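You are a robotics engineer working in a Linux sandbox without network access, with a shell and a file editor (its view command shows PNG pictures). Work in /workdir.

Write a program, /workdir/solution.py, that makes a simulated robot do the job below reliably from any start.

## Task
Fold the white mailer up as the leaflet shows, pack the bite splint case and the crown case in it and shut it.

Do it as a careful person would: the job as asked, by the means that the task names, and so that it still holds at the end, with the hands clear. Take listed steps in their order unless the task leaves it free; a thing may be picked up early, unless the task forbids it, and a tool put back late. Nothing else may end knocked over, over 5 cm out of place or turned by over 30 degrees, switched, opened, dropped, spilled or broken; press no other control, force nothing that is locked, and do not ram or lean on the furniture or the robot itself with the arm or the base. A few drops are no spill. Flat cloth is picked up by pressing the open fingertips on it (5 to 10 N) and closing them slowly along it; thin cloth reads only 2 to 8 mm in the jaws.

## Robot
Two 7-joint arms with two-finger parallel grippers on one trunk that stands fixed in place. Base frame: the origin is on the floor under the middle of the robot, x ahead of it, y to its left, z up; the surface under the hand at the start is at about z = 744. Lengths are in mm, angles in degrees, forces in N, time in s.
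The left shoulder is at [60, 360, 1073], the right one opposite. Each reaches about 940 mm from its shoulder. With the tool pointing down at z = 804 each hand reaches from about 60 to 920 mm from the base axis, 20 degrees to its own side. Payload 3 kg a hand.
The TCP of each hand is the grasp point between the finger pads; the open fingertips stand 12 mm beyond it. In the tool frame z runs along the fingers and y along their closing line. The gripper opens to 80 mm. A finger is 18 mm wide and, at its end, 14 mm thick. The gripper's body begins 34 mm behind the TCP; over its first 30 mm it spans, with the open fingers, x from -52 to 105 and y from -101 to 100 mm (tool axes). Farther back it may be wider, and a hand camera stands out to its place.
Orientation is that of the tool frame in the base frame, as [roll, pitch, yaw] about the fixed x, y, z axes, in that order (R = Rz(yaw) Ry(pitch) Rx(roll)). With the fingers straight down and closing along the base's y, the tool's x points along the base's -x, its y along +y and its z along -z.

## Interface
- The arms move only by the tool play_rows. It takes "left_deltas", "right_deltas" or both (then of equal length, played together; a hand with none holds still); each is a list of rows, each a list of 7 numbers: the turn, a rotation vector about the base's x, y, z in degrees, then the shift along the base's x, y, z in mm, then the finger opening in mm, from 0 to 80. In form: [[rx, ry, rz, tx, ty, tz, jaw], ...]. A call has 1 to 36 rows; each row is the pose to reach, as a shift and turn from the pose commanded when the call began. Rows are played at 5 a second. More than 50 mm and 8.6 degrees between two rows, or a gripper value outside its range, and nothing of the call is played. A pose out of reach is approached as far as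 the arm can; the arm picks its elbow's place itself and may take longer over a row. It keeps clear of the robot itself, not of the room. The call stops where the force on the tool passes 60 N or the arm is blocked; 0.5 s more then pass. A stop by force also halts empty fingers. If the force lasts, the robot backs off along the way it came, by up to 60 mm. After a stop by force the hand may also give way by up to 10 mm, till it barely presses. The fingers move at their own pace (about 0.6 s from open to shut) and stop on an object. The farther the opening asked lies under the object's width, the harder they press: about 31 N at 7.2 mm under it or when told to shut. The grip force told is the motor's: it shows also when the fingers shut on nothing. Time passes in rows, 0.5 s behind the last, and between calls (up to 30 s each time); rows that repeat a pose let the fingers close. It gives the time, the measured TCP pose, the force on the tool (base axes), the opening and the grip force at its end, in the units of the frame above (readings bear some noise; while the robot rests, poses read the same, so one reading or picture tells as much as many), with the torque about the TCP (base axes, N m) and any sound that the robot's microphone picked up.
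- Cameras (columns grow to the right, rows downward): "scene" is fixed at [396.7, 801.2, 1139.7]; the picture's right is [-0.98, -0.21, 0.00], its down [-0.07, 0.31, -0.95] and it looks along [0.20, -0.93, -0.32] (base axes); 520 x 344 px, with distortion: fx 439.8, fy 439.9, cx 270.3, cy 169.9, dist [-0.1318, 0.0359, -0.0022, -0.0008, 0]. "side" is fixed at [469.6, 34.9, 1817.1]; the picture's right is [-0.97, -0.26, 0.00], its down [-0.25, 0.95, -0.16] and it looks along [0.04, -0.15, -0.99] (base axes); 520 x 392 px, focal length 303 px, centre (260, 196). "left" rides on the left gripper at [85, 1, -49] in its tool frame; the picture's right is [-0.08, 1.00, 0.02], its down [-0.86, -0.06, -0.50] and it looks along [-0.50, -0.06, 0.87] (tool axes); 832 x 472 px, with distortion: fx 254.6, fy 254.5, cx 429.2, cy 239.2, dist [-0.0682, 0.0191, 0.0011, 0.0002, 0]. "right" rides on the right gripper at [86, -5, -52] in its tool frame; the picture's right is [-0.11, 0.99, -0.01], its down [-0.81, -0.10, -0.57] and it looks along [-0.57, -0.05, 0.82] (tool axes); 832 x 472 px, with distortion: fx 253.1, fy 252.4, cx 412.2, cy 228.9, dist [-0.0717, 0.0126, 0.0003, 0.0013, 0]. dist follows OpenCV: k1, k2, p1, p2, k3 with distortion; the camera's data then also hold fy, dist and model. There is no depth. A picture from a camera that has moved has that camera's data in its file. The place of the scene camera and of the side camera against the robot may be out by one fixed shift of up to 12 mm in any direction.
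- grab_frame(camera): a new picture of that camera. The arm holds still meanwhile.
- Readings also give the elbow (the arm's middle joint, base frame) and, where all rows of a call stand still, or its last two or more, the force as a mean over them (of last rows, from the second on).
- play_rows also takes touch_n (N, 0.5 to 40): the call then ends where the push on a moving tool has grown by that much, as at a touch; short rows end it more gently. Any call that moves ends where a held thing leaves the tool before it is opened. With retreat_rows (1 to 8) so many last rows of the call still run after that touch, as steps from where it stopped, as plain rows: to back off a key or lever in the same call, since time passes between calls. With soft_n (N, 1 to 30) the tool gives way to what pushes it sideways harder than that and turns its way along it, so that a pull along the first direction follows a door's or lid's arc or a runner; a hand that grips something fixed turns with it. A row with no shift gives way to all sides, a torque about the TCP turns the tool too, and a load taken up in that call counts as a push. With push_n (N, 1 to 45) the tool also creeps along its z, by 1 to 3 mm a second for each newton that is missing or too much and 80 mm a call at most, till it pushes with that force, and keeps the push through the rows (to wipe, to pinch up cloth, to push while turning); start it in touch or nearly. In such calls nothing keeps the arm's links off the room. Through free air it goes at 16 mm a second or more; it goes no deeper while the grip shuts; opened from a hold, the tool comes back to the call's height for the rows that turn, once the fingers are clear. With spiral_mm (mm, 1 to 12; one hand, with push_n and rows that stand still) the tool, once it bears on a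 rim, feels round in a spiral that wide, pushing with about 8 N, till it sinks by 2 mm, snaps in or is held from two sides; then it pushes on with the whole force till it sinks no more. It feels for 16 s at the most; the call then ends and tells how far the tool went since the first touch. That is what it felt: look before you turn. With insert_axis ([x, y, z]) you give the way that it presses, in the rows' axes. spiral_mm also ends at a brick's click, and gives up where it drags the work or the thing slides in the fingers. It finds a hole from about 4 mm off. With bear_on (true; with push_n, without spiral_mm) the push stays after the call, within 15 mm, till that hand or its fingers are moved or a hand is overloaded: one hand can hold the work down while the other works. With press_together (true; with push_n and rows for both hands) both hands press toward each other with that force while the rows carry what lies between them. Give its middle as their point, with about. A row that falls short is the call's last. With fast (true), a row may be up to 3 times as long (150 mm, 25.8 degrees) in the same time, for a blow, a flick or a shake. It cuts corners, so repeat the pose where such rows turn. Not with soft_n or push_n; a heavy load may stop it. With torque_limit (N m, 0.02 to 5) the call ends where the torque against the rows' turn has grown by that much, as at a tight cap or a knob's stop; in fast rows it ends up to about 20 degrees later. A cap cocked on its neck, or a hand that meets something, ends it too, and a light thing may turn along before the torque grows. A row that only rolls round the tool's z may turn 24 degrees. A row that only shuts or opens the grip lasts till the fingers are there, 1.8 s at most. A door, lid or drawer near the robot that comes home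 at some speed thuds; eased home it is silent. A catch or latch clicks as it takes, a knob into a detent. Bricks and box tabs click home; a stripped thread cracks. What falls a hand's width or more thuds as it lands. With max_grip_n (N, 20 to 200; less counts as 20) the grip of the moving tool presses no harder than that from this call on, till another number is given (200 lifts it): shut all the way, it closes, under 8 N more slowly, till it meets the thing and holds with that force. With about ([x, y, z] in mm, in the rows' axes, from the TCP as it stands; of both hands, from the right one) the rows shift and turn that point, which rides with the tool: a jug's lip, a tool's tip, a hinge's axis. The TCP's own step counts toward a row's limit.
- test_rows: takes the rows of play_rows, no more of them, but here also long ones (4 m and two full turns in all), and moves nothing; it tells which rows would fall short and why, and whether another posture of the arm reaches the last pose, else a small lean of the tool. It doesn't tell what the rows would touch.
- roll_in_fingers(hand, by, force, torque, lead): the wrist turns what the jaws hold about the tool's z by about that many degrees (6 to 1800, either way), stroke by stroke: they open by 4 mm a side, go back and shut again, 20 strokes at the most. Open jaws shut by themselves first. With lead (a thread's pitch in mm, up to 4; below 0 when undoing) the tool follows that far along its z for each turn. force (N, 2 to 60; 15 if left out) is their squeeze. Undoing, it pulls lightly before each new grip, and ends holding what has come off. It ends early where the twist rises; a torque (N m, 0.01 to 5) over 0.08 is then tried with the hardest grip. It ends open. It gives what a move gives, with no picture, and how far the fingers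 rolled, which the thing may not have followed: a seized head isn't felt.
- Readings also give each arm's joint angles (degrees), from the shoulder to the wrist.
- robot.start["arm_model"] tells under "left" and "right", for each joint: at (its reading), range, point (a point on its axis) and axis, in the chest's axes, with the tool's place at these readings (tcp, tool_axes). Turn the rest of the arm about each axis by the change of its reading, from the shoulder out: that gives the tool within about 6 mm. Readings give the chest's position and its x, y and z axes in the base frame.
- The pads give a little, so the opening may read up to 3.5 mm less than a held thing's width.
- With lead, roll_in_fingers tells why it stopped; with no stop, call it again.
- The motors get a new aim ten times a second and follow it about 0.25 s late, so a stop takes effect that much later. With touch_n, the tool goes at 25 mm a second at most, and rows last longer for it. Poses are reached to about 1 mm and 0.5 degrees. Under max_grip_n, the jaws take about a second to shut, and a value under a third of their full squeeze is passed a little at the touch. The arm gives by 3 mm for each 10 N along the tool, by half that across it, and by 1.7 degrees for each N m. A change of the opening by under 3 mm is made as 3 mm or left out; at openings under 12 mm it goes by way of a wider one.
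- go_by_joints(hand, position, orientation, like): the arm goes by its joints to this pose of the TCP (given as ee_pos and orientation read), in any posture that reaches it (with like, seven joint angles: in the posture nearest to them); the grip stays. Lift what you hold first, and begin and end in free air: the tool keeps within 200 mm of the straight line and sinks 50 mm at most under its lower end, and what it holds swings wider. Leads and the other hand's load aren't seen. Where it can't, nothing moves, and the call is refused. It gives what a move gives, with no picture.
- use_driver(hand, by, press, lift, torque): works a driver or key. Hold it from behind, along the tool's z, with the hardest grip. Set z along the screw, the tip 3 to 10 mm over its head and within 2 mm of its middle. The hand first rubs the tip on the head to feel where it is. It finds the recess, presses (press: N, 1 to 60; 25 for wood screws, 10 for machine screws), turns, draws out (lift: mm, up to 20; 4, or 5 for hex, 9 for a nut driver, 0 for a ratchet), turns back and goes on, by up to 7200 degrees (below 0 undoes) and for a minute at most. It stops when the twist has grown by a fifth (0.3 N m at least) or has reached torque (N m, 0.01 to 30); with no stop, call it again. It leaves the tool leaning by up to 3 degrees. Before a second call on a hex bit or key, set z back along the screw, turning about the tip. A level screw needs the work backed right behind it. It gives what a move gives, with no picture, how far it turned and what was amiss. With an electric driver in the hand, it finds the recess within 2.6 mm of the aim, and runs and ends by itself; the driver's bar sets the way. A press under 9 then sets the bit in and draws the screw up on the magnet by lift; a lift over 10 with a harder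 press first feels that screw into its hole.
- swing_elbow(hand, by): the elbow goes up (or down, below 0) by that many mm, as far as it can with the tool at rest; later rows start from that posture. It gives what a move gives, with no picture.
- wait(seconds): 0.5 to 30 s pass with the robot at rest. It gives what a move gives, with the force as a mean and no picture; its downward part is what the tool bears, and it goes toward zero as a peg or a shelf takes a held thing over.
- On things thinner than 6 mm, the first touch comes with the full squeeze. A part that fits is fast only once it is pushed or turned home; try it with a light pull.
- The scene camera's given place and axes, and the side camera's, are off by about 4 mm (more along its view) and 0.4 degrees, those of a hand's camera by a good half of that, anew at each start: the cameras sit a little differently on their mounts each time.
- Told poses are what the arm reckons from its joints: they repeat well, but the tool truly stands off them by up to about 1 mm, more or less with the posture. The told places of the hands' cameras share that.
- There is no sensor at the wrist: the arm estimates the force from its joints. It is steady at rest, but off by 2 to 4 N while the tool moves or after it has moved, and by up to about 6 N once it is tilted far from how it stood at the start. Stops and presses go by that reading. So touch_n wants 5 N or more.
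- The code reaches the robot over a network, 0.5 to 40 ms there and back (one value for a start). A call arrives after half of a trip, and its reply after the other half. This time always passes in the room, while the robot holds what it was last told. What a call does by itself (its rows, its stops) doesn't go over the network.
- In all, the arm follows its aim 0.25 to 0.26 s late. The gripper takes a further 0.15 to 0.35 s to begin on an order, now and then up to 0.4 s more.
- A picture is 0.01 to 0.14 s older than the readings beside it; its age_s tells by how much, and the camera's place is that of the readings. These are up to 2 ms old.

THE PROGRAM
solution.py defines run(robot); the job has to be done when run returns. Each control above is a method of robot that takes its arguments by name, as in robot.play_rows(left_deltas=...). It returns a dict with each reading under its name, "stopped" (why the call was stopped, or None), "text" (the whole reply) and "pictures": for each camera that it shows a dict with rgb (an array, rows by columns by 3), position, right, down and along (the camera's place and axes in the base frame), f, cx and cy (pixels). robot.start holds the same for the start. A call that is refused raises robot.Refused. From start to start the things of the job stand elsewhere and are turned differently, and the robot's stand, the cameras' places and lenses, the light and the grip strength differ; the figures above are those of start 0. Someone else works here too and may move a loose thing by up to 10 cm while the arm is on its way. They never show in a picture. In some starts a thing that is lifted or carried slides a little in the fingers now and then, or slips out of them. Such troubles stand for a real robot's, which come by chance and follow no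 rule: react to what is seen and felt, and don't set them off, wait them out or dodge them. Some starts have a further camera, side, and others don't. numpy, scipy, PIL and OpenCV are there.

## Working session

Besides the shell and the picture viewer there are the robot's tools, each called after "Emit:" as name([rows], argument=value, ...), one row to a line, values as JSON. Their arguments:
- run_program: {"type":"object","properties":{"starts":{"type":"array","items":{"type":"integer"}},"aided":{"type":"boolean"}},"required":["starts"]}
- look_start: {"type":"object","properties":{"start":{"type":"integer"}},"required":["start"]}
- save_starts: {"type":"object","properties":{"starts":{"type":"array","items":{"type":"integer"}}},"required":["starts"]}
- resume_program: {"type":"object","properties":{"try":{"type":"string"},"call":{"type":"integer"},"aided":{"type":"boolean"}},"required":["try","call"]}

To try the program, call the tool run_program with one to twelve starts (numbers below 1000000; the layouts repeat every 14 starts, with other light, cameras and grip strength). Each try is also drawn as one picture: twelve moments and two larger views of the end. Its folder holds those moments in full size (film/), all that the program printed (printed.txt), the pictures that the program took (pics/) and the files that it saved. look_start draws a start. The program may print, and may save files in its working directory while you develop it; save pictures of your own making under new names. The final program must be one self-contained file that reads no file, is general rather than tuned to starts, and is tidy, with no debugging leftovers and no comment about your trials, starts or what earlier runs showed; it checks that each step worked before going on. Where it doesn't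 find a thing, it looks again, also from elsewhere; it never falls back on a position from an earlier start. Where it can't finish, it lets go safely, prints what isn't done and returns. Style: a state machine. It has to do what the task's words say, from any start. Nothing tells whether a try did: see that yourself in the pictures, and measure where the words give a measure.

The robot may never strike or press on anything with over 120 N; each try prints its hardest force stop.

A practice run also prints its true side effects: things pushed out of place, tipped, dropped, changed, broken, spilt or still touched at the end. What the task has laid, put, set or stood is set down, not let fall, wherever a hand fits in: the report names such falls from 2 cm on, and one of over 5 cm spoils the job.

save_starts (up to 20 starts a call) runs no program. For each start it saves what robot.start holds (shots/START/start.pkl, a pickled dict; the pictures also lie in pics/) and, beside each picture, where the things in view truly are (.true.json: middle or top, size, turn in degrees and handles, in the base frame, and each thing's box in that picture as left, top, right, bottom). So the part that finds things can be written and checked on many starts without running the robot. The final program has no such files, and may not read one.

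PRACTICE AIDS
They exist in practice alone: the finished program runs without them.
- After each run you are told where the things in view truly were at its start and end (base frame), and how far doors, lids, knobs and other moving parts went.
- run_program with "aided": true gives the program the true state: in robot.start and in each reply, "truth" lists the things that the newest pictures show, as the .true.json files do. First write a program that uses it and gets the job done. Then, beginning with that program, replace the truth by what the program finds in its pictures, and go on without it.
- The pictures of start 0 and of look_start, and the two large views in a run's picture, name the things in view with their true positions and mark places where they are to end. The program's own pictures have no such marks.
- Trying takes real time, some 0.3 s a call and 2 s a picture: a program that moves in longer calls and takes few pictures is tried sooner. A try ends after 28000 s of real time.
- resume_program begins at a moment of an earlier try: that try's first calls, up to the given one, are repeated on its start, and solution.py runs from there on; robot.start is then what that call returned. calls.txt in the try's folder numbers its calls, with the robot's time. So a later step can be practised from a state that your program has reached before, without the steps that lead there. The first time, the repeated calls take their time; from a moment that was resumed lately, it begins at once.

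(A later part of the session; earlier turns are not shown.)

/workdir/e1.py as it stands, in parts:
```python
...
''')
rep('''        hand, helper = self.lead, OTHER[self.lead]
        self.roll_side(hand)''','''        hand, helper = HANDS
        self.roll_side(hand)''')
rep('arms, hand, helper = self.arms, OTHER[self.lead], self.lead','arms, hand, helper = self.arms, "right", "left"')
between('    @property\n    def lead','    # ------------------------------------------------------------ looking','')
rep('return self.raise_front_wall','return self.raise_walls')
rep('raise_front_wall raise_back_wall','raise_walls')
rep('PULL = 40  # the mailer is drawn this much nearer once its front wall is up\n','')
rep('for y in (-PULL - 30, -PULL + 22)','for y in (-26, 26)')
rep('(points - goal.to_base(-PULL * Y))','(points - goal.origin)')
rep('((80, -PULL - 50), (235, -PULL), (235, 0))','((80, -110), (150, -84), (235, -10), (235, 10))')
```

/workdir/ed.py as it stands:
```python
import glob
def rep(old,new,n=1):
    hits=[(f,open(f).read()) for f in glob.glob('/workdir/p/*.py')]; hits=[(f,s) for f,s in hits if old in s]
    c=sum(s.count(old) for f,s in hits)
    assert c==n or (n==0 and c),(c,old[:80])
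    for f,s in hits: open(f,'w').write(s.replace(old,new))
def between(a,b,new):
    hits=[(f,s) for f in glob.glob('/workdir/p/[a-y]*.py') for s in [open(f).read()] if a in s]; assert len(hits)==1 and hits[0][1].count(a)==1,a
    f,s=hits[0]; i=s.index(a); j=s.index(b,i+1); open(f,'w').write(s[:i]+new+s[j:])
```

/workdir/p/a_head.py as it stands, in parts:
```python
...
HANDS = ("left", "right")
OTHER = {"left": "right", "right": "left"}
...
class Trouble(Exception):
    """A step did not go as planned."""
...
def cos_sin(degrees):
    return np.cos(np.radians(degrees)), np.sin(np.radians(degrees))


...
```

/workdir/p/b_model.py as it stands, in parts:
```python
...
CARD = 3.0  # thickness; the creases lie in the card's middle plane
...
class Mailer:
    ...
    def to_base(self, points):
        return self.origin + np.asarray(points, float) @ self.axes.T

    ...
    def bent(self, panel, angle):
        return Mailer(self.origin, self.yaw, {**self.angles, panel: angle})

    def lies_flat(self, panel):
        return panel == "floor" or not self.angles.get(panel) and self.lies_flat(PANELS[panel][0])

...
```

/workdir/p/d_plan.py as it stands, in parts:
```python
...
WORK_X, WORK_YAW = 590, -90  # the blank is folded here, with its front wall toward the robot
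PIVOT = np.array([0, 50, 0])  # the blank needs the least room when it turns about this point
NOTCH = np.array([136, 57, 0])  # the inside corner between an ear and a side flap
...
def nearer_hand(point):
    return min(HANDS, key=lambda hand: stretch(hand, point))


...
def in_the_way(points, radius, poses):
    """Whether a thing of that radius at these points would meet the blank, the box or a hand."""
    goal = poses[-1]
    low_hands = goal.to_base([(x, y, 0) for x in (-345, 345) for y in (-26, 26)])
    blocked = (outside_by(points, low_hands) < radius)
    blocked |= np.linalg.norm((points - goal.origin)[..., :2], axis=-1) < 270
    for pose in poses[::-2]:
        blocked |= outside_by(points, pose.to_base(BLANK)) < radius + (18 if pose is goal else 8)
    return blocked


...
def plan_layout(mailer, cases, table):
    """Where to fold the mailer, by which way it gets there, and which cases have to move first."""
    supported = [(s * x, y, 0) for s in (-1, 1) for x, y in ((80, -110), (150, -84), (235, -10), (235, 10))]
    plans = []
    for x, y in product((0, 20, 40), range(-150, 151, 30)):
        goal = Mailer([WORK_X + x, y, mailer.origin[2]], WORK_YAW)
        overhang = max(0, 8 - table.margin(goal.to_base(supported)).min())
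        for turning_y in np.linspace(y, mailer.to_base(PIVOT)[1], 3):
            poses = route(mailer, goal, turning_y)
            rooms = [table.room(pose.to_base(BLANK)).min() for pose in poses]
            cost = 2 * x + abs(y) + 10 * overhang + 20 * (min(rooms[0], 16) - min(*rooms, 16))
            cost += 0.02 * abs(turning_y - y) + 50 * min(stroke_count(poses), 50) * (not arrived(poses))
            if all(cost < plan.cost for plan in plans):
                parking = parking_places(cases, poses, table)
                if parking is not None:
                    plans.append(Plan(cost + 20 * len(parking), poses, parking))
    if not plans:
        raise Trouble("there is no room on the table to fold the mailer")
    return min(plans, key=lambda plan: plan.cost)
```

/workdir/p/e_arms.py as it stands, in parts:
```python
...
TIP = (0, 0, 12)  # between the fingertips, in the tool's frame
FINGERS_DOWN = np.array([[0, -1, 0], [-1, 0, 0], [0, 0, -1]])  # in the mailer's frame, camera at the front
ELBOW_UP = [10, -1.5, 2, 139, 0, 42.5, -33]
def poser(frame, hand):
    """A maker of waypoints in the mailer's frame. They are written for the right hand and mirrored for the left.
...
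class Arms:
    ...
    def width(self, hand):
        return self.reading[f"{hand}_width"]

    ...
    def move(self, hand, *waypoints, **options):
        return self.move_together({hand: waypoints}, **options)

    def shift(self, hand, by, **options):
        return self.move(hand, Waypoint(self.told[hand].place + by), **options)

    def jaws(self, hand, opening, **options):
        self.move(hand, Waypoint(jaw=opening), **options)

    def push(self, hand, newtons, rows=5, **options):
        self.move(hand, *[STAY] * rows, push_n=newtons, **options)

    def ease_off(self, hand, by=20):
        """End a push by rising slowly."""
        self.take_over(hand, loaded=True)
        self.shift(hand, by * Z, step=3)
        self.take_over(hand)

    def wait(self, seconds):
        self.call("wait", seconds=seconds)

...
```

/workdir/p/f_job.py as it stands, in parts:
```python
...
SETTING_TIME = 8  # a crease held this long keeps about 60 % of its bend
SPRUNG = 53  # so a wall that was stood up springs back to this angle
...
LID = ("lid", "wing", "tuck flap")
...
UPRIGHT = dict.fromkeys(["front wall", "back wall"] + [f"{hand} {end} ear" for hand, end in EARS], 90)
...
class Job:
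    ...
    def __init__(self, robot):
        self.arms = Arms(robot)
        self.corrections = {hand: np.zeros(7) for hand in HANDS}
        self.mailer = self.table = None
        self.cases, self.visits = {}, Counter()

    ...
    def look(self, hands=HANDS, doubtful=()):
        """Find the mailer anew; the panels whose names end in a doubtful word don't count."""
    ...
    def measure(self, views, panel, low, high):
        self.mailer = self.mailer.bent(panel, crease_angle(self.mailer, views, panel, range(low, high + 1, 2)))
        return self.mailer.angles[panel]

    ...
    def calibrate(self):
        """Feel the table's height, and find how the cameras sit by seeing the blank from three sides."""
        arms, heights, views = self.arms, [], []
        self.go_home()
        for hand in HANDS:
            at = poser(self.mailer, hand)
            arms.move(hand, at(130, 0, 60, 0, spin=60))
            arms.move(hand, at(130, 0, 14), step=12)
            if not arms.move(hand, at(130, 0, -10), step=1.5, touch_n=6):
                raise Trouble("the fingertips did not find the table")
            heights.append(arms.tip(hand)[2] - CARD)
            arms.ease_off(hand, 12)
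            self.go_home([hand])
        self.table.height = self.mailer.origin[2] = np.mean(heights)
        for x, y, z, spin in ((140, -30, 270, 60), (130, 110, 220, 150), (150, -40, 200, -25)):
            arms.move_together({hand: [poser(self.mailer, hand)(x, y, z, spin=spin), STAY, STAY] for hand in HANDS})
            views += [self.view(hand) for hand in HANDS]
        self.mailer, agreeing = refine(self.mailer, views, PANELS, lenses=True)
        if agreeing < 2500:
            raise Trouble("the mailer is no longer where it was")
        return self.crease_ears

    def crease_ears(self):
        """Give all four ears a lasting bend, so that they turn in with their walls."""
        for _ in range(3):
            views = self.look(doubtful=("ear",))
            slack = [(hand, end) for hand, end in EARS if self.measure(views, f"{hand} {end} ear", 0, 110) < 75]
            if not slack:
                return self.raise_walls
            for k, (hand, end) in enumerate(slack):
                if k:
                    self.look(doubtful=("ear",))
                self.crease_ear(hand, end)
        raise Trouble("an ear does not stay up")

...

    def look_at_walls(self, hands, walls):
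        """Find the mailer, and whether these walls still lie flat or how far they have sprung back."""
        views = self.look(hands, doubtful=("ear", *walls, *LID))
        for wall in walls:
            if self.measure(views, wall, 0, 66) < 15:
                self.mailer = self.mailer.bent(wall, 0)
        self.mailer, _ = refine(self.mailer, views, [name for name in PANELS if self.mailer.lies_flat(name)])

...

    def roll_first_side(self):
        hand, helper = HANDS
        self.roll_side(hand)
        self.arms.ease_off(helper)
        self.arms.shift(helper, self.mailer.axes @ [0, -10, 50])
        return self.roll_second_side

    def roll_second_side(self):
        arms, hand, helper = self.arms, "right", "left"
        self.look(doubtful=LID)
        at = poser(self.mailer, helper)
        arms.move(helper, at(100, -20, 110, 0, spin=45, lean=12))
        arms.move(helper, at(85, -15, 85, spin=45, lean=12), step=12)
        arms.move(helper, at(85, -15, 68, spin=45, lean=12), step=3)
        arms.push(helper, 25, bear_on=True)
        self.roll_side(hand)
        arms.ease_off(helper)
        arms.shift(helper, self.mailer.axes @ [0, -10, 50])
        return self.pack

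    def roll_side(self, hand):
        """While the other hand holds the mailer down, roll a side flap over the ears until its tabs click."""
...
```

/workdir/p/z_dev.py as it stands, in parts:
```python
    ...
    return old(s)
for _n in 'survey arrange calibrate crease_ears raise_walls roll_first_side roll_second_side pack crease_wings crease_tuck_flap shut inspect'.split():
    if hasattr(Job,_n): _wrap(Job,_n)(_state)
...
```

```bash
cd /workdir && ./tr 131 176 042_start5; echo; ./tr 131 168 042_start3
```

```text
  133 raise_walls:966 |l -84.5,93.6,78.8 F -1,1,-1 w30.0 e317,1196 |r 83.8,-94.2,79.1 F -1,-3,-0 w30.0 e308,1337 | @1.0,0.2,0.1 y0.3
  134 raise_walls:967 |l -84.8,93.9,33.9 F -1,0,-0 w30.0 e313,1172 |r 84.1,-94.6,34.7 F -1,-2,-0 w30.0 e338,1299 | @1.0,0.2,0.1 y0.3
  135 raise_walls:968 |l -85.0,94.1,33.3 F -1,0,-0 w2.8 e313,1172 |r 85.0,-94.3,34.3 F -3,-2,-0 w2.8 e337,1299 |  @0.0,0.2,0.1 y0.3
  136 raise_walls:969 |l -85.0,94.1,33.3 F -2,0,-0 w2.8 e313,1172 |r 85.0,-94.3,34.3 F -3,-2,-0 w2.8 e337,1299 |  @0.0,0.2,0.1 y0.3
  137 raise_walls:972 |l -91.9,49.3,50.9 F -12,14,4 w5.0 e326,1274 |r 87.2,-45.3,49.9 F 11,-14,8 w6.0 e364,1281 | F=37 B=45 @-2.0,5.2,0.1 y8.3
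  138 raise_walls:974 |l -91.7,48.9,50.9 F -12,13,3 w5.0 e326,1274 |r 86.0,-13.2,41.5 F 7,-2,16 w5.0 e363,1263 | F=68 B=45 @-2.0,5.2,0.1 y8.3
  139 raise_walls:974 |l -91.2,48.9,50.8 F -12,12,4 w5.0 e326,1274 |r 86.2,-13.0,41.0 F 6,-2,15 w5.0 e363,1263 | F=70 B=45 @-1.0,5.2,0.1 y8.3
  140 raise_walls:975 |r 84.4,-14.0,35.1 F -0,-1,0 w16.0 e361,1259 | F=39 B=45 @-0.9,-12.8,1.1 y-1.7
  141 raise_walls:975 |r 85.0,-14.6,124.4 F -2,-0,-1 w16.0 e373,1309 | B=45 @-0.9,-12.8,1.1 y-0.7
  142 go_home:708 |r 139.6,-32.4,268.2 F -0,1,-0 w16.0 e454,1326 | F=39 B=45 @-0.9,-12.8,1.1 y-0.7
  143 raise_walls:977 |l -84.0,18.6,41.4 F -3,0,20 w2.8 e307,1293 | F=39 B=73 @-0.9,-12.8,0.1 y-0.7
  144 raise_walls:977 |l -83.8,17.0,40.0 F -3,-2,19 w2.8 e307,1292 |r 139.5,-32.6,268.4 F -0,1,-1 w16.0 e454,1326 | F=39 B=74 @-0.9,-13.8,0.1 y-1.7
  145 go_home:708 |l -83.8,17.0,39.9 F -3,-2,19 w2.8 e307,1292 |r 139.6,-30.3,270.5 F -2,0,-1 w16.0 e453,1326 | F=39 B=75 @-0.9,-13.8,0.1 y-1.7
  look 146 moved -1.6,-13.7 -1.6 L 435 @0.7,-0.0,0.1 y-0.1 F=39 B=75
  measure front wall 39.0 38.6
raise walls: the front wall has fallen back
  147 withdraw:752 |l -82.6,28.4,40.1 F 1,-1,-0 w12.8 e307,1293 | F=38 B=32 @0.8,-3.0,0.1 y0.8
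  148 withdraw:753 |l -83.4,10.3,117.9 F 1,0,-3 w12.8 e322,1339 | F=38 B=32 @0.8,-3.0,0.1 y0.8
  149 withdraw:754 |l -83.9,10.1,255.3 F -1,1,-1 w12.8 e325,1379 | F=38 B=32 @0.8,-3.0,0.1 y0.8
== raise_walls call 149 t364
  150 go_home:708 |l -140.4,-31.0,259.8 F -0,1,-1 w12.8 e331,1388 |r 140.1,-29.2,269.8 F -1,1,-0 w16.0 e454,1332 | @0.8,-3.0,0.1 y0.8
  look 152 moved 0.3,-3.3 0.2 L 795 @0.5,0.3,0.1 y0.7
  measure front wall 40.0 38.1
  measure back wall 30.0 32.2
  153 raise_walls:966 |l -85.3,71.3,93.7 F -0,-0,-0 w29.8 e312,1291 |r 85.0,-59.4,95.6 F -1,-1,0 w30.0 e357,1323 | F=38 B=32 @0.5,0.3,0.1 y0.7
  154 raise_walls:967 |l -85.7,71.7,49.4 F 0,0,-1 w29.8 e307,1270 |r 85.0,-59.2,50.6 F -2,-1,-0 w30.0 e349,1298 | F=38 B=32 @0.5,0.3,0.1 y0.7
  155 raise_walls:968 |l -85.3,71.6,48.7 F -1,1,0 w2.8 e307,1269 |r 85.0,-59.4,50.7 F -1,-0,-1 w2.8 e349,1298 | F=38 B=32 @-0.5,0.3,0.1 y0.7
  156 raise_walls:969 |l -85.4,71.6,48.7 F -1,1,0 w2.8 e307,1269 |r 84.9,-59.4,50.7 F -1,-0,-1 w2.8 e349,1298 | F=38 B=32 @-0.5,0.3,0.1 y0.7
  157 raise_walls:972 |l -87.9,47.3,50.4 F -5,9,2 w3.2 e308,1285 |r 85.6,-43.8,49.3 F 3,-8,6 w2.8 e353,1291 | F=52 B=51 @-1.4,-1.7,0.1 y1.7
  158 raise_walls:974 |l -87.9,46.7,50.5 F -4,7,3 w3.2 e308,1285 |r 84.9,-12.0,30.6 F 0,-4,10 w2.8 e351,1267 | F=87 B=51 RFe=88 @-1.4,-1.7,0.1 y1.7
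  159 raise_walls:974 |l -87.9,46.5,50.5 F -4,7,3 w3.2 e308,1285 |r 84.9,-11.5,29.9 F 1,-2,8 w2.8 e350,1267 | F=88 B=52 RFe=88 @-1.4,-1.7,0.1 y1.7
  160 raise_walls:975 |r 86.1,-12.2,30.2 F -2,-1,0 w16.0 e350,1268 | F=50 B=51 @-0.3,-4.7,0.1 y0.7
  161 raise_walls:975 |r 85.2,-11.5,115.6 F 0,-2,-1 w16.0 e362,1316 | B=51 @-0.3,-4.7,0.1 y0.7
  162 go_home:708 |r 140.6,-30.7,269.0 F -2,0,-1 w16.0 e449,1341 | F=50 B=51 @-0.3,-5.7,0.1 y0.7
  163 raise_walls:977 |l -85.6,18.1,36.5 F -5,-3,17 w2.8 e289,1299 | F=50 B=82 @-0.3,-5.7,0.1 y0.7
  164 raise_walls:977 |l -85.2,16.9,35.1 F -3,-4,16 w2.8 e289,1299 |r 140.6,-30.9,269.1 F -3,0,-0 w16.0 e448,1341 | F=50 B=84 @-0.3,-5.7,0.1 y0.7
  165 go_home:708 |l -85.2,16.8,35.0 F -4,-5,16 w2.8 e289,1299 |r 139.6,-30.6,270.0 F -0,-0,-1 w16.0 e446,1341 | F=50 B=84 @-0.3,-5.7,0.1 y0.7
  look 166 moved -0.5,-6.0 -0.1 L 455 @0.2,0.3,0.1 y0.7 F=50 B=84
  measure front wall 52.0 50.3
  167 hold_ears_down:996 |l -84.3,23.2,33.9 F -1,-3,14 w2.8 e289,1298 |r 84.0,-41.1,119.1 F -1,1,-1 w0.0 e429,1291 | F=50 B=85 @0.2,0.4,0.1 y-0.3
  168 hold_ears_down:997 |l -84.3,23.2,33.8 F -1,-3,13 w2.8 e289,1298 |r 84.2,-41.3,76.9 F 0,0,1 w0.0 e419,1273 | F=50 B=85 @0.2,0.4,0.1 y-0.3
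  NOTE 169 hold_ears_down:998 stopped in row 9 (right hand): the force on the tool changed by as much as was asked; the commanded pose now lies on the row's line, as far along as the tool go
  169 hold_ears_down:998 |r 83.7,-39.7,70.2 F 1,0,3 w0.0 e419,1267 | F=50 B=85 @1.2,0.4,0.1 y-0.3
  170 hold_ears_down:1000 |r 79.5,-1.2,50.6 F -2,-7,17 w0.0 e411,1240 | F=86 B=85 RBe=97 @0.3,-0.6,0.1 y-0.3
  171 hold_ears_down:1001 |r 79.6,-1.1,48.9 F -1,-7,19 w0.0 e410,1240 | B=86 RFe=79 @0.2,0.4,0.1 y-0.3
  172 raise_walls:981 |l -84.4,23.5,33.7 F -1,1,0 w16.0 e288,1298 | F=50 B=40 RFe=79 @0.1,5.4,0.1 y-0.3
  173 raise_walls:981 |l -84.5,23.3,123.8 F 1,1,-2 w16.0 e307,1342 | F=50 B=40 RFe=79 @0.1,5.4,0.1 y-0.3
== roll_first_side call 173 t426
  174 go_home:708 |l -139.9,-31.5,273.3 F 0,1,-2 w16.0 e330,1392 | F=50 B=40 RFe=79 @0.1,5.4,0.1 y-0.3
  look 175 moved -0.3,5.7 -0.2 L 390 @0.4,-0.4,0.1 y-0.1 F=50 B=40 RFe=79
  176 lift_side_flap:1046 |l -244.7,-4.3,69.6 F 0,-0,-0 w0.0 e357,1338 | F=50 B=40 RFe=79 @0.4,-0.4,0.1 y-0.1

  133 raise_walls:966 |l -84.4,94.2,79.6 F 1,1,1 w30.0 e332,1177 |r 84.3,-92.6,80.3 F -0,0,1 w30.0 e318,1326 | @0.8,0.7,0.4 y0.4
  134 raise_walls:967 |l -84.2,94.4,35.1 F 1,-1,1 w30.0 e328,1152 |r 84.7,-93.6,35.3 F -0,1,2 w30.0 e354,1281 | @0.8,0.7,0.4 y0.4
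  135 raise_walls:968 |l -84.4,94.6,34.9 F 0,-0,1 w2.9 e328,1152 |r 85.0,-93.4,35.1 F 0,-0,2 w2.9 e354,1281 |  @-0.2,0.7,0.4 y0.4
  136 raise_walls:969 |l -84.3,94.6,34.9 F 0,-0,1 w2.9 e327,1152 |r 85.0,-93.4,35.1 F 0,-0,2 w2.9 e354,1281 |  @-0.2,0.7,0.4 y0.4
  137 raise_walls:972 |l -91.1,48.7,49.5 F -9,10,2 w5.0 e355,1254 |r 89.4,-43.7,46.4 F 10,-11,2 w5.2 e378,1260 | F=20 B=60 @-3.4,22.7,0.4 y8.4
  NOTE 138 raise_walls:974 stopped in row 11 (left hand): the held thing left the tool; the commanded pose is now the measured one
  138 raise_walls:974 |r 85.3,-19.2,40.4 F -0,1,-0 w2.9 e374,1247 | F=7 B=20 @1.3,70.7,0.4 y-0.6 TILT1
  139 raise_walls:974 |r 82.9,-11.3,32.7 F 1,-2,19 w2.9 e371,1239 | F=2 B=21 @-2.7,82.7,2.4 y0.4 TILT2
  140 raise_walls:974 |l -84.1,41.7,47.0 F 1,1,0 w0.0 e354,1252 |r 82.9,-11.3,32.5 F 1,-2,19 w2.9 e371,1238 | F=2 B=21 @-2.7,82.7,2.4 y0.4 TILT2
  141 raise_walls:975 |r 83.2,-10.8,32.4 F -0,0,1 w16.0 e371,1238 | F=5 B=22 @-1.7,82.7,0.4 y0.4
  142 raise_walls:975 |r 85.4,-11.0,114.1 F 1,0,0 w16.0 e384,1286 | F=5 B=22 @-1.7,82.7,0.4 y0.4
  143 go_home:708 |r 142.9,-31.4,268.0 F 1,0,0 w16.0 e464,1312 | F=5 B=22 @-1.7,82.7,0.4 y0.4
  144 raise_walls:977 |l -82.2,17.1,4.3 F 1,0,14 w0.0 e327,1253 | B=23 LFe=120 @-23.6,67.6,0.4 y3.4
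  145 raise_walls:977 |l -82.3,17.4,4.2 F 1,-0,15 w0.0 e326,1254 |r 142.8,-31.6,268.1 F 1,-0,0 w16.0 e464,1312 | B=23 LFe=120 @-23.6,67.6,0.4 y3.4
  146 go_home:708 |l -82.3,17.4,4.2 F 1,-0,15 w0.0 e326,1254 |r 139.8,-29.7,270.2 F 0,0,0 w16.0 e463,1311 | B=23 LFe=120 @-23.6,67.6,0.4 y3.4
  look 147 moved -24.2,66.6 3.1 L 375 @0.6,0.9,0.4 y0.2 B=23 LFe=120
  measure front wall 5.0 1.2
raise walls: the front wall has fallen back
  148 withdraw:752 |l -60.3,-47.1,4.5 F 2,-0,4 w9.9 e327,1254 | F=4 B=23 LFe=121 @-1.4,-1.8,0.4 y0.5
  149 withdraw:753 |l -61.9,-63.0,86.1 F 1,-1,1 w10.1 e339,1310 | F=4 B=23 @-0.5,-5.8,0.4 y1.5
  150 withdraw:754 |l -62.7,-63.7,269.9 F 2,1,1 w10.1 e337,1376 | F=4 B=23 @-0.5,-5.8,0.4 y1.5
== raise_walls call 150 t371
  151 go_home:708 |l -141.9,-30.7,263.1 F 1,-1,1 w10.1 e375,1361 |r 140.4,-29.6,269.6 F 1,-1,-1 w16.0 e426,1276 | @-0.5,-5.8,0.4 y1.5
  look 153 moved -0.9,-6.7 1.9 L 875 @0.4,0.8,0.4 y-0.4
  measure front wall 7.0 4.3
  measure back wall 22.0 23.0
  154 raise_walls:966 |l -84.0,79.4,91.4 F 2,-1,1 w30.0 e339,1234 |r 84.2,-93.0,80.3 F 1,0,1 w29.8 e360,1279 | F=4 B=23 @0.5,0.9,0.4 y-0.4
  155 raise_walls:967 |l -84.7,79.4,47.0 F 2,-1,2 w30.0 e335,1211 |r 84.4,-94.1,34.2 F -1,1,1 w29.8 e353,1251 | F=4 B=23 @0.5,0.9,0.4 y-0.4
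  156 raise_walls:968 |l -84.9,79.8,47.0 F 0,1,4 w2.9 e335,1210 |r 84.2,-93.8,34.4 F 0,0,1 w2.7 e353,1251 | F=4 B=23 @-0.5,1.0,0.4 y-0.4
  157 raise_walls:969 |l -84.8,79.8,47.0 F 0,1,4 w2.9 e335,1210 |r 84.2,-93.8,34.4 F 0,0,1 w2.7 e353,1251 | F=4 B=23 @-0.5,1.0,0.4 y-0.4
  158 raise_walls:972 |l -91.1,47.9,48.1 F -8,9,2 w3.6 e342,1236 |r 88.0,-44.1,45.8 F 9,-8,1 w4.4 e369,1220 | F=19 B=74 @-4.3,30.4,2.4 y6.6 TILT1
  159 raise_walls:974 |l -93.4,49.0,47.8 F -13,9,2 w6.3 e342,1236 |r 87.6,-15.8,43.4 F 14,-13,20 w7.1 e363,1205 | F=19 B=82 lid=-3 Lw=-2 RFe=98 Ro=2 @-9.9,48.8,3.4 y12.6 TILT2
  160 raise_walls:974 |l -93.4,49.0,47.7 F -13,9,2 w6.3 e342,1236 |r 87.5,-14.8,43.2 F 14,-12,21 w7.3 e362,1205 | F=19 B=82 lid=-4 Lw=-2 RFe=99 Ro=2 @-9.9,48.8,3.4 y12.6 TILT2
  161 raise_walls:975 |r 84.7,-13.8,36.2 F 1,0,1 w16.4 e361,1200 | F=6 B=76 RFe=121 LBe=79 @11.5,40.2,2.4 y11.6 TILT2
  162 raise_walls:975 |r 84.5,-14.4,125.9 F 0,0,-1 w16.4 e374,1249 | F=6 B=76 LBe=80 @10.4,39.3,1.4 y10.6 TILT2
  163 go_home:708 |r 139.2,-31.6,269.1 F -1,-0,0 w16.4 e430,1272 | F=6 B=76 LBe=80 @10.4,38.3,1.4 y9.6 TILT2
  164 raise_walls:977 |l -83.1,21.7,32.6 F 1,5,25 w2.7 e324,1255 | F=6 B=92 lid=-2 Lw=-3 LBe=82 @9.3,24.3,1.4 y8.6 TILT1
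  165 raise_walls:977 |l -82.8,21.2,32.6 F 1,3,27 w2.7 e324,1255 |r 139.3,-32.0,269.4 F -1,1,-1 w16.4 e430,1272 | F=6 B=92 lid=-2 Lw=-3 LBe=82 @9.3,24.3,0.4 y8.6 TILT1
  166 go_home:708 |l -82.6,21.0,32.7 F 1,3,27 w2.7 e324,1255 |r 139.6,-30.3,270.9 F 0,0,0 w16.4 e430,1272 | F=6 B=92 lid=-2 Lw=-3 LBe=82 @9.3,24.3,0.4 y8.6 TILT1
  look 167 moved 9.6,21.0 7.7 L 205 @0.2,3.3,0.4 y0.9 TILT1 F=6 B=92 lid=-2 Lw=-3 LBe=82
  measure front wall 5.0 6.4
raise walls: the front wall has fallen back
  168 withdraw:752 |l -90.9,10.4,32.7 F 0,-1,2 w12.6 e324,1256 | F=6 B=46 LBe=82 @0.8,-7.2,0.4 y-1.0
```

```bash
cd /workdir && cat > e2.py <<'EOF'
from ed import *
between('    def look_at_walls(self','    def roll_first_side','''    def look_at_wall(self, wall, hands=HANDS):
        """Find the mailer, and whether this wall still lies flat or how far it has sprung back."""
        end = wall.split()[0]
        views = self.look(hands, doubtful=(wall, f"{end} ear", *(() if self.mailer.lies_flat("lid") and end == "front" else LID)))
        if self.measure(views, wall, 0, 66) < 15:
            self.mailer = self.mailer.bent(wall, 0)
        return self.mailer.angles[wall]

    def hold_side_flap(self, hand):
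        arms, at = self.arms, poser(self.mailer, hand)
        arms.move(hand, at(175, 0, 130, 60, spin=90), at(175, 0, 60, spin=90))
        arms.move(hand, at(175, 0, 15, spin=90), step=12)
        arms.move(hand, at(175, 0, CARD, spin=90), step=4)
        arms.push(hand, 30, bear_on=True)

    def crank(self, hand, wall, first_tilt, last_tilt):
        """Pinch an upright ear and use it as a crank to stand its wall up; ends holding it.

        The wrist can't turn all the way with the wall, so it takes a new grip on the way.
        """
        arms, way = self.arms, 1 if wall == "back wall" else -1

        def on_ear(angle, jaw=0, up=-1.0):
            c, s = cos_sin(angle)
            return poser(self.mailer, hand)(85, way * (56.5 + 41 * (c - s)), 1.5 + 41 * (c + s) + up, jaw,
                                            tilt=way * max(last_tilt, first_tilt + start - angle), point=(0, 0, 3))

        start = self.look_at_wall(wall)
        self.hold_side_flap(OTHER[hand])
        for _ in range(3):
            end = min(start + first_tilt - last_tilt, 75)
            arms.move(hand, on_ear(start, 30, up=95), on_ear(start, 30, up=45))
            arms.move(hand, on_ear(start, 30, up=0), step=10)
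            arms.jaws(hand, 0, max_grip_n=20)
            arms.wait(0.5)
            if not 1 < arms.width(hand) < 6:
                raise Trouble(f"the jaws missed the {wall}'s ear")
            arms.move(hand, *[on_ear(angle) for angle in np.linspace(start, end, 16)])
            if end > 65:
                arms.move(hand, *[on_ear(angle) for angle in np.linspace(end, 90.5, 10)], push_n=20)
                arms.wait(SETTING_TIME)
                arms.ease_off(OTHER[hand])
                arms.shift(OTHER[hand], 120 * Z)
                self.mailer = self.mailer.bent(wall, 90)
                return
            arms.wait(SETTING_TIME)
            self.let_ear_go(hand)
            start = self.look_at_wall(wall, [hand])
        raise Trouble(f"the {wall} does not come up")

    def let_ear_go(self, hand):
        self.arms.jaws(hand, 16)
        self.arms.shift(hand, 90 * Z, step=15)

    def raise_front_wall(self):
        self.crank(self.lead, "front wall", 28, -24)
        self.arms.shift(self.lead, self.mailer.axes @ [0, -PULL, 1], step=8)
        self.mailer.origin = self.mailer.to_base(-PULL * Y)
        self.let_ear_go(self.lead)
        if self.look_at_wall("front wall") < SPRUNG - 10:
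            raise Trouble("the front wall has fallen back")
        return self.raise_back_wall

    def raise_back_wall(self):
        """Stand the back wall up; then the other gripper's body, laid across two ears, holds both walls upright."""
        arms, hand, helper = self.arms, self.lead, OTHER[self.lead]
        self.crank(hand, "back wall", 38, -10)
        sprung = self.look_at_wall("front wall", [helper])
        at = poser(self.mailer, helper)

        def on_front_ear(angle, up):
            c, s = cos_sin(angle)
            return at(140, -51 - 45.5 * c + 51 * s, 1.5 + 45.5 * s + 51 * c + up, 0, point=PALM)

        arms.move(helper, on_front_ear(sprung, 120), on_front_ear(sprung, 50))
        arms.move(helper, on_front_ear(sprung, 8), step=12)
        arms.move(helper, on_front_ear(sprung, -10), step=1.5, touch_n=6)
        arms.move(helper, *[on_front_ear(angle, 0) for angle in np.linspace(sprung, 90, 20)], push_n=15)
        arms.push(helper, 20, bear_on=True)
        self.let_ear_go(hand)
        self.mailer.angles.update(UPRIGHT)
        return self.roll_first_side

''')
rep('''        hand, helper = HANDS
        self.roll_side(hand)''','''        hand, helper = self.lead, OTHER[self.lead]
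        self.roll_side(hand)''')
rep('arms, hand, helper = self.arms, "right", "left"','arms, hand, helper = self.arms, OTHER[self.lead], self.lead')
rep('return self.raise_walls','return self.raise_front_wall')
rep('crease_ears raise_walls','crease_ears raise_front_wall raise_back_wall')
rep('PIVOT = np','PULL = 40  # the mailer is drawn this much nearer once its front wall is up\nPIVOT = np')
rep('for y in (-26, 26)','for y in (-PULL - 30, -PULL + 22)')
rep('(points - goal.origin)','(points - goal.to_base(-PULL * Y))')
rep('((80, -110), (150, -84), (235, -10), (235, 10))','((80, -PULL - 50), (235, -PULL), (235, 0))')
rep("FINGERS_DOWN = np","PALM = (0, 0, -34)  # the underside of the gripper's body\nFINGERS_DOWN = np")
rep("self.mailer = self.table = None","self.mailer = self.table = self.lead = None")
rep('''        return self.crease_ears
''','''        self.lead = nearer_hand(self.mailer.origin)
        return self.crease_ears
''')
EOF
python3 e2.py && echo "RESUME['extra']['lead']='left'" > add1.py && ./mk resume=042_start3:129 state=raise_front_wall add=add1.py && echo ok
```

```text
ok
```

Emit:
resume_program(try="042_start3", call=129, aided=true)

```text
start 3: the program ran to its end; ended at 1010 s after 312 calls; force stops 0; side effects: none; picture: runs/043_start3/film.png
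truly, at the start (base frame, mm): white mailer middle [579.0, 277.0, 737.0], turned -147.0 degrees; bite splint case middle [619.0, 537.0, 745.0], turned -104.0 degrees; white mailer inside top [581.0, 274.0, 738.0], turned -147.0 degrees; crown case middle [827.0, -56.0, 744.0], turned -171.0 degrees; steriliser box middle [518.0, 888.0, 768.0], turned 1.0 degrees
truly, at the end (base frame, mm): white mailer middle [572.0, 28.0, 737.0], turned -96.0 degrees; bite splint case middle [578.0, 75.0, 748.0], turned 175.0 degrees; white mailer inside top [576.0, 28.0, 738.0], turned -96.0 degrees; crown case middle [574.0, 0.0, 747.0], turned 174.0 degrees; white mailer left wall top middle [581.0, 113.0, 800.0], turned to 91.1 degrees (shut 90.0, open 0.0); white mailer right wall top middle [563.0, -57.0, 800.0], turned to 88.5 degrees (shut 90.0, open 0.0); white mailer left lid wing middle [578.0, 103.0, 789.0], turned to 95.8 degrees (shut 90.0, open 0.0); white mailer right lid wing middle [562.0, -47.0, 789.0], turned to 92.3 degrees (shut 90.0, open 0.0); white mailer lid middle [575.0, 28.0, 811.0], turned to 78.2 degrees (shut 90.0, open 0.0); white mailer left front ear middle [549.0, 116.0, 767.0], turned to 89.5 degrees (shut 90.0, open 0.0); white mailer left outer wall middle [581.0, 116.0, 768.0], turned to 89.6 degrees (shut 90.0, open 0.0); white mailer right outer wall middle [563.0, -60.0, 768.0], turned to 89.6 degrees (shut 90.0, open 0.0); white mailer left inner wall middle [580.0, 109.0, 768.0], turned to 88.3 degrees (shut 90.0, open 0.0); white mailer right inner wall middle [564.0, -53.0, 769.0], turned to 90.9 degrees (shut 90.0, open 0.0); white mailer right front ear middle [532.0, -53.0, 767.0], turned to 89.5 degrees (shut 90.0, open 0.0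); white mailer tuck flap middle [520.0, 33.0, 795.0], turned to 98.5 degrees (shut 90.0, open 0.0)
truly, parts that move: white mailer back wall turns from 90 (shut) to 0 (open) degrees: -0 at the start, -0 to 90.2 on the way, 89.6 at the end; white mailer right back ear turns from 90 (shut) to 0 (open) degrees: 0 at the start, 0 to 160.1 on the way, 89.5 at the end; white mailer right outer wall turns from 90 (shut) to 0 (open) degrees: -0 at the start, -0.7 to 90.5 on the way, 89.6 at the end; white mailer front wall turns from 90 (shut) to 0 (open) degrees: 0 at the start, 0 to 91.6 on the way, 89.3 at the end; white mailer lid turns from 90 (shut) to 0 (open) degrees: -0 at the start, -3.7 to 78.8 on the way, 78.2 at the end; white mailer right wall top turns from 90 (shut) to 0 (open) degrees: -0 at the start, -0.4 to 90.1 on the way, 88.5 at the end; white mailer left back ear turns from 90 (shut) to 0 (open) degrees: 0 at the start, 0 to 160.7 on the way, 89.5 at the end; white mailer left outer wall turns from 90 (shut) to 0 (open) degrees: -0 at the start, -0 to 90.5 on the way, 89.6 at the end
```

```bash
cd /workdir && ./lg 1
```

```text
#### 043_start3
 [raise_front_wall 129 t318] .1805
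  look 146 moved -1.5,3.3 -0.4 L 830 @0.4,0.7,0.4 y-0.2 F=24
  look 161 moved 0.5,-3.9 -0.6 L 1665 @0.5,0.6,0.4 y0.4 F=53 [raise_back_wall 161 t387]
  look 164 moved 0.0,-0.1 0.0 L 1055 @0.5,0.7,0.4 y0.4 F=53
  look 178 moved -1.9,-0.0 0.6 L 420 @0.4,0.7,0.4 y-0.2 F=53 B=15
  look 188 moved -0.5,-0.1 0.1 L 420 @0.9,0.8,0.4 y-0.3 F=53 B=24
  look 199 moved 1.2,0.4 -0.3 L 520 @-0.3,1.4,0.4 y-0.1 F=53 [roll_first_side 206 t491]
  look 208 moved -2.9,-3.5 -2.1 L 725 @0.6,1.8,0.4 y0.1 F=82 RBe=101
  look 238 moved 11.0,4.3 2.1 L 680 @0.6,-1.8,0.4 y-1.0 F=86 B=87 RFe=102 LBe=86 RBe=119
  NOTE 254 press_tabs_home:1110 heard: click, click [roll_second_side 259 t619] .970
  look 268 moved 0.8,4.5 -1.0 L 650 @0.9,-2.0,0.4 y1.4 F=87 B=87
  NOTE 282 roll_over:1100 stopped in row 3 (right hand): the held thing left the tool
  NOTE 289 press_tabs_home:1111 heard: click, click [pack 293 t689]
  look 296 moved 0.2,3.6 1.8 L 765 @0.6,-6.5,0.4 y-0.4 
  case bite  err -14.5,-1.2 y22 -1.5,-18.2
pack: the fingers came down on the bite splint case [pack 308 t716]
  look 311 moved 0.0,-0.5 -0.0 L 890 @0.6,-6.1,0.4 y-0.4  [pack 327 t756]
  look 330 moved -0.0,2.9 -3.0 L 955 @0.6,-4.9,0.4 y0.6  [pack 344 t787]
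  look 347 moved -0.6,4.8 0.5 L 795 @1.1,-8.7,0.4 y0.1  [crease_wings 347 t789]
  look 350 moved -0.2,-1.2 0.6 L 1090 @1.2,-7.5,0.4 y-0.6 
  look 372 moved -1.5,1.3 0.5 L 930 @1.5,-7.9,0.4 y-0.1 Lw=96 [crease_tuck_flap 391 t892]
  look 394 moved -0.2,2.6 0.3 L 860 @0.5,-7.6,0.4 y-0.4 Lw=96 Rw=96 Li=88 [shut 417 t949]
  look 420 moved -1.6,2.0 0.6 L 750 @1.0,-7.7,0.4 y-1.0 tuck=49 Lw=96 Rw=92 Li=88 [inspect 437 t1000]
  look 441 moved -4.4,-3.9 -3.9 L 1365 @1.1,0.0,0.4 y0.9 lid=78 tuck=98 Lw=96 Rw=92 Li=88
  measure lid 92.0 78.2
Done: the mailer is folded, holds both cases and is shut.
END t1010 lid=78 tuck=98 Lw=96 Rw=92 Li=88 bite  -46,0,13 y2 crown 29,5,12 y1
```

```bash
cd /workdir && ./tr 140 143 | grep crank; ./tr 150 158; ./tr 172 174;  ./tr 193 208 | grep -v go_home; ./tr 216 237 | cut -c1-170
```

```text
  140 crank:975 |l -85.1,-93.5,34.5 F 2,-3,2 w2.9 e389,1294 |r 174.5,1.6,2.8 F 2,-2,30 w59.6 e425,1218 | @-0.1,2.0,0.4 y0.4
  141 crank:978 |l -85.4,-53.9,52.8 F -5,-4,8 w2.9 e427,1211 |r 174.1,2.4,2.9 F 2,-1,29 w59.6 e425,1218 | F=48 @-0.1,4.0,0.4 y-0.6
  142 crank:986 |l -85.4,-53.8,52.8 F -4,-3,9 w2.9 e427,1211 |r 174.1,2.4,2.9 F 2,-1,29 w59.6 e425,1218 | F=48 @-0.1,5.0,0.4 y-0.6
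  150 crank:975 |l -84.2,-70.2,48.9 F 4,1,1 w2.9 e417,1282 |r 175.4,0.4,2.9 F 2,-1,29 w59.6 e425,1218 | F=24 @0.4,0.7,0.4 y-0.2
  151 crank:978 |l -84.9,-30.7,43.3 F -0,-5,3 w2.9 e435,1191 |r 174.7,0.7,3.0 F 0,0,29 w59.6 e424,1218 | F=72 @0.4,1.7,0.4 y-0.2
  152 crank:980 |l -84.6,-18.4,32.1 F -2,2,16 w2.9 e422,1172 |r 174.8,0.7,2.9 F 1,-1,31 w59.6 e424,1218 | F=88 @0.4,0.7,0.4 y-0.2
  153 crank:981 |l -84.6,-19.0,31.1 F -1,2,14 w2.9 e422,1172 |r 174.5,0.7,3.0 F 1,-0,31 w59.6 e424,1217 | @0.4,-0.3,0.4 y0.8
  154 crank:982 |l -84.1,-19.3,29.7 F 0,1,12 w2.9 e422,1171 |r 176.6,-2.1,9.1 F 2,-0,-0 w59.4 e425,1224 | @0.4,-1.3,0.4 y-0.2
  155 crank:983 |l -84.4,-19.8,29.2 F 0,-0,12 w2.9 e422,1171 |r 176.9,-1.9,128.7 F -1,0,1 w59.4 e436,1289 | @0.4,-2.3,0.4 y-0.2
  156 raise_front_wall:997 |l -84.4,-59.7,28.8 F -0,2,9 w2.9 e436,1191 | F=92 @1.0,-43.3,0.4 y-0.2
  157 let_ear_go:992 |l -85.3,-20.4,28.9 F -1,1,2 w16.0 e436,1191 | F=53 @1.0,-3.3,0.4 y-0.2
  158 let_ear_go:993 |l -85.0,-21.2,116.4 F 1,1,-1 w16.0 e443,1238 | F=53 @1.0,-3.3,0.4 y-0.2
  172 crank:975 |l -86.0,91.5,35.9 F 0,1,1 w2.9 e327,1090 |r 173.4,1.3,2.8 F 2,-2,29 w59.6 e420,1242 | @-0.6,2.7,0.4 y0.4
  173 crank:978 |l -86.7,54.2,49.5 F -2,2,2 w2.9 e415,1246 |r 173.2,1.1,3.0 F 2,-2,29 w59.6 e420,1242 | B=45 @-1.5,0.7,0.4 y0.4
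  174 crank:986 |l -86.7,54.2,49.7 F -2,2,2 w2.9 e415,1247 |r 173.2,1.1,3.0 F 2,-2,29 w59.6 e420,1242 | B=45 @-1.5,0.7,0.4 y0.4
  193 crank:978 |l -84.4,31.8,43.0 F 2,3,3 w2.9 e377,1275 |r 175.2,-0.5,3.0 F -1,-1,28 w59.6 e420,1242 | B=71 @0.9,0.8,0.4 y-0.3
  194 crank:980 |l -84.1,19.3,32.8 F -1,-1,18 w2.9 e370,1276 |r 175.3,-0.5,3.0 F 1,0,30 w59.6 e419,1241 | B=87 @0.9,0.8,0.4 y-0.3
  195 crank:981 |l -84.0,17.9,31.5 F 0,-2,16 w2.9 e371,1275 |r 175.3,-0.5,3.0 F 1,0,30 w59.6 e419,1241 | B=88 @0.9,0.8,0.4 y-0.3
  196 crank:982 |l -83.4,18.3,31.2 F 1,-2,15 w2.9 e371,1275 |r 176.9,-2.8,10.3 F 0,0,-1 w59.4 e420,1248 | @0.9,0.8,0.4 y-0.3
  197 crank:983 |l -83.4,18.5,31.1 F 1,-2,16 w2.9 e371,1275 |r 177.1,-2.1,130.2 F 1,2,1 w59.4 e430,1315 | F=53 @0.9,0.8,0.4 y-0.3
  look 199 moved 1.2,0.4 -0.3 L 520 @-0.3,1.4,0.4 y-0.1 F=53
  measure front wall 56.0 52.6
  200 raise_back_wall:1015 |l -84.7,17.7,30.9 F 2,-1,15 w2.9 e371,1275 |r 139.7,-34.9,71.1 F 1,1,-0 w0.0 e365,1313 | @-0.3,1.4,0.4 y-0.1
  201 raise_back_wall:1016 |l -84.7,17.7,30.9 F 1,-1,15 w2.9 e371,1275 |r 139.5,-34.5,29.1 F -0,0,0 w0.0 e358,1289 | @-0.3,1.4,0.4 y-0.1
  NOTE 202 raise_back_wall:1017 stopped in row 9 (right hand): the force on the tool changed by as much as was asked; the commanded pose now lies on the row's line, as far along as the tool 
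  202 raise_back_wall:1017 |r 139.3,-32.9,22.0 F -1,1,2 w0.0 e357,1284 | @-0.3,1.4,0.4 y-0.1
  203 raise_back_wall:1018 |r 137.6,-0.3,5.3 F 1,-4,18 w0.0 e357,1261 | F=82 RBe=100 @-2.2,-1.7,0.4 y-2.1
  204 raise_back_wall:1019 |r 137.3,-0.2,5.2 F 1,-4,20 w0.0 e358,1261 | F=82 RBe=100 @-2.2,-1.7,0.4 y-2.1
  205 let_ear_go:992 |l -85.0,17.0,30.5 F 1,-2,1 w16.0 e370,1275 |r 137.3,-0.2,5.2 F 1,-4,20 w0.0 e358,1261 | F=82 RBe=100 @-2.2,-1.7,0.4 y-2.1
  206 let_ear_go:993 |l -84.5,17.3,121.0 F 2,-1,0 w16.0 e377,1327 |r 137.2,-0.1,5.2 F 0,-3,19 w0.0 e357,1261 | RBe=101 @-2.2,-1.7,0.4 y-2.1
== roll_first_side call 206 t491
  look 208 moved -2.9,-3.5 -2.1 L 725 @0.6,1.8,0.4 y0.1 F=82 RBe=101
  216 roll_over:1092 |l -238.8,-3.5,10.1 F 2,0,2 w0.0 e541,1234 |r 139.9,10.5,3.8 F 0,0,20 w0.0 e356,1259 | F=83 Rw=-2 RFe=104 RBe=116 @11.6,3.4,0.4 y1.1
  217 roll_over:1093 |l -138.0,-3.9,74.9 F 1,-1,2 w59.6 e517,1254 |r 139.6,10.6,3.7 F -1,1,20 w0.0 e356,1259 | Rw=-2 RFe=104 RBe=116 @11.6,3.4,0.4 y1.1
  218 roll_over:1093 |l -97.0,-4.0,70.5 F 0,1,2 w59.6 e493,1250 |r 139.5,10.6,3.7 F -1,1,20 w0.0 e356,1259 | Rw=-2 RFe=104 RBe=116 @11.6,3.4,0.4 y1.1
  219 roll_over:1100 |l -63.2,-4.4,62.4 F -0,-0,2 w66.6 e469,1245 |r 139.6,10.6,3.7 F -1,1,19 w0.0 e356,1259 | F=84 RFe=104 RBe=116 @11.6,3.4,0.4 y1.1
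  220 roll_over:1100 |l -68.5,-3.7,36.1 F 2,-0,1 w48.5 e434,1252 |r 139.5,10.6,3.7 F -2,1,19 w0.0 e356,1259 | F=84 RFe=104 RBe=116 @11.6,3.4,0.4 y1.1
  221 roll_over:1100 |l -79.2,-4.0,29.6 F 4,-1,-1 w23.5 e388,1272 |r 139.5,10.6,3.7 F -2,1,19 w0.0 e356,1259 | F=84 RFe=104 RBe=116 @11.6,3.4,0.4 y1.1
  222 roll_over:1100 |l -84.0,-4.0,28.2 F 3,0,2 w13.9 e377,1275 |r 139.5,10.6,3.7 F -1,1,19 w0.0 e356,1259 | F=84 LFe=83 RFe=104 RBe=116 @11.6,3.4,0.4 y1.1
  223 press_tabs_home:1109 |l -84.9,-3.5,26.6 F 4,1,3 w3.4 e379,1273 |r 139.5,10.6,3.7 F -1,1,19 w0.0 e356,1259 | F=84 LFe=76 RFe=104 RBe=116 @11.6,3.4,0.4 y1.1
  224 press_tabs_home:1110 |l -89.0,-3.7,21.7 F 2,1,1 w13.4 e378,1271 |r 139.5,10.6,3.7 F -1,1,19 w0.0 e356,1259 | F=84 LFe=75 RFe=104 RBe=116 @11.6,3.4,0.4 y1.1
  225 press_tabs_home:1111 |l -86.4,-3.3,9.3 F -0,-9,29 w13.4 e376,1263 |r 139.9,10.7,3.6 F -0,3,20 w0.0 e355,1259 | F=84 LFe=77 RFe=104 RBe=116 @11.6,3.4,0.4 y0.1
  226 press_tabs_home:1109 |l -87.3,-5.6,16.9 F 4,1,-1 w4.0 e372,1271 |r 139.4,10.2,3.9 F 0,0,20 w0.0 e356,1260 | F=84 LFe=74 RFe=105 RBe=118 Ro=2 @10.6,2.4,3.4 y1.1 TILT
  227 press_tabs_home:1110 |l -90.2,-6.8,19.7 F 2,0,-0 w13.0 e373,1273 |r 139.4,10.1,3.7 F 0,0,19 w0.0 e356,1259 | F=84 LFe=75 RFe=104 RBe=117 @11.6,2.4,0.4 y1.1
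  228 press_tabs_home:1111 |l -89.3,-4.8,8.9 F -0,-3,29 w13.0 e373,1265 |r 139.4,10.1,3.5 F -1,1,20 w0.0 e355,1259 | F=85 LFe=74 RFe=103 RBe=117 @11.6,2.4,0.4 y1.1
  229 press_tabs_home:1109 |l -86.9,-5.7,16.5 F 5,2,0 w4.0 e369,1271 |r 139.6,10.1,3.7 F 1,-1,21 w0.0 e356,1260 | F=85 LFe=73 RFe=104 LBe=88 RBe=119 Ro=2 @11.7,1.4,3.4 y1
  230 press_tabs_home:1110 |l -89.6,-6.1,20.1 F 2,-1,2 w12.8 e371,1274 |r 139.3,9.6,3.7 F -0,-0,20 w0.0 e356,1259 | F=84 LFe=76 RFe=102 LBe=88 RBe=117 @11.7,1.4,0.4 y1.1
  231 press_tabs_home:1111 |l -88.1,-5.0,7.8 F 0,-2,28 w13.0 e371,1264 |r 139.1,9.3,3.5 F -2,0,19 w0.0 e354,1259 | F=86 B=88 LFe=76 RFe=102 RBe=118 @11.7,1.4,0.4 y1.1
  232 press_tabs_home:1109 |l -86.9,-5.3,15.5 F 4,-0,-1 w3.6 e367,1272 |r 139.3,9.4,3.6 F -0,-1,20 w0.0 e355,1260 | F=86 B=88 LFe=73 RFe=103 LBe=83 RBe=120 Ro=2 @11.7,1.4
  233 press_tabs_home:1110 |l -89.9,-5.2,19.5 F 1,1,2 w13.7 e370,1274 |r 139.5,9.7,3.6 F -1,-1,20 w0.0 e355,1259 | F=85 LFe=76 RFe=101 LBe=86 RBe=118 @11.7,1.4,0.4 y1.1
  234 press_tabs_home:1111 |l -88.9,-4.0,7.7 F -2,-4,28 w13.7 e369,1265 |r 139.3,9.6,3.5 F -1,1,20 w0.0 e355,1259 | F=86 B=87 LFe=76 RFe=102 LBe=88 RBe=119 @11.6,2.4,0.4 
  235 press_tabs_home:1114 |l -89.7,-5.7,9.1 F 2,-1,1 w13.7 e367,1268 |r 139.3,9.6,3.5 F -2,-2,20 w0.0 e355,1259 | F=86 LFe=75 RFe=102 LBe=86 RBe=119 @11.7,1.4,0.4 y1.1
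  236 press_tabs_home:1115 |l -86.0,-4.1,89.4 F 1,1,1 w21.6 e374,1314 |r 139.3,9.6,3.5 F -2,-1,19 w0.0 e355,1259 | LFe=76 RFe=102 LBe=86 RBe=119 @11.6,2.4,0.4 y1.1
  237 go_home:710 |l -140.1,-29.5,270.3 F 0,1,-0 w21.6 e414,1382 |r 139.5,9.7,3.5 F -0,-0,20 w0.0 e355,1260 | F=86 B=87 RFe=102 LBe=86 RBe=119 @11.6,2.4,0.4 y1.1
  look 238 moved 11.0,4.3 2.1 L 680 @0.6,-1.8,0.4 y-1.0 F=86 B=87 RFe=102 LBe=86 RBe=119
```

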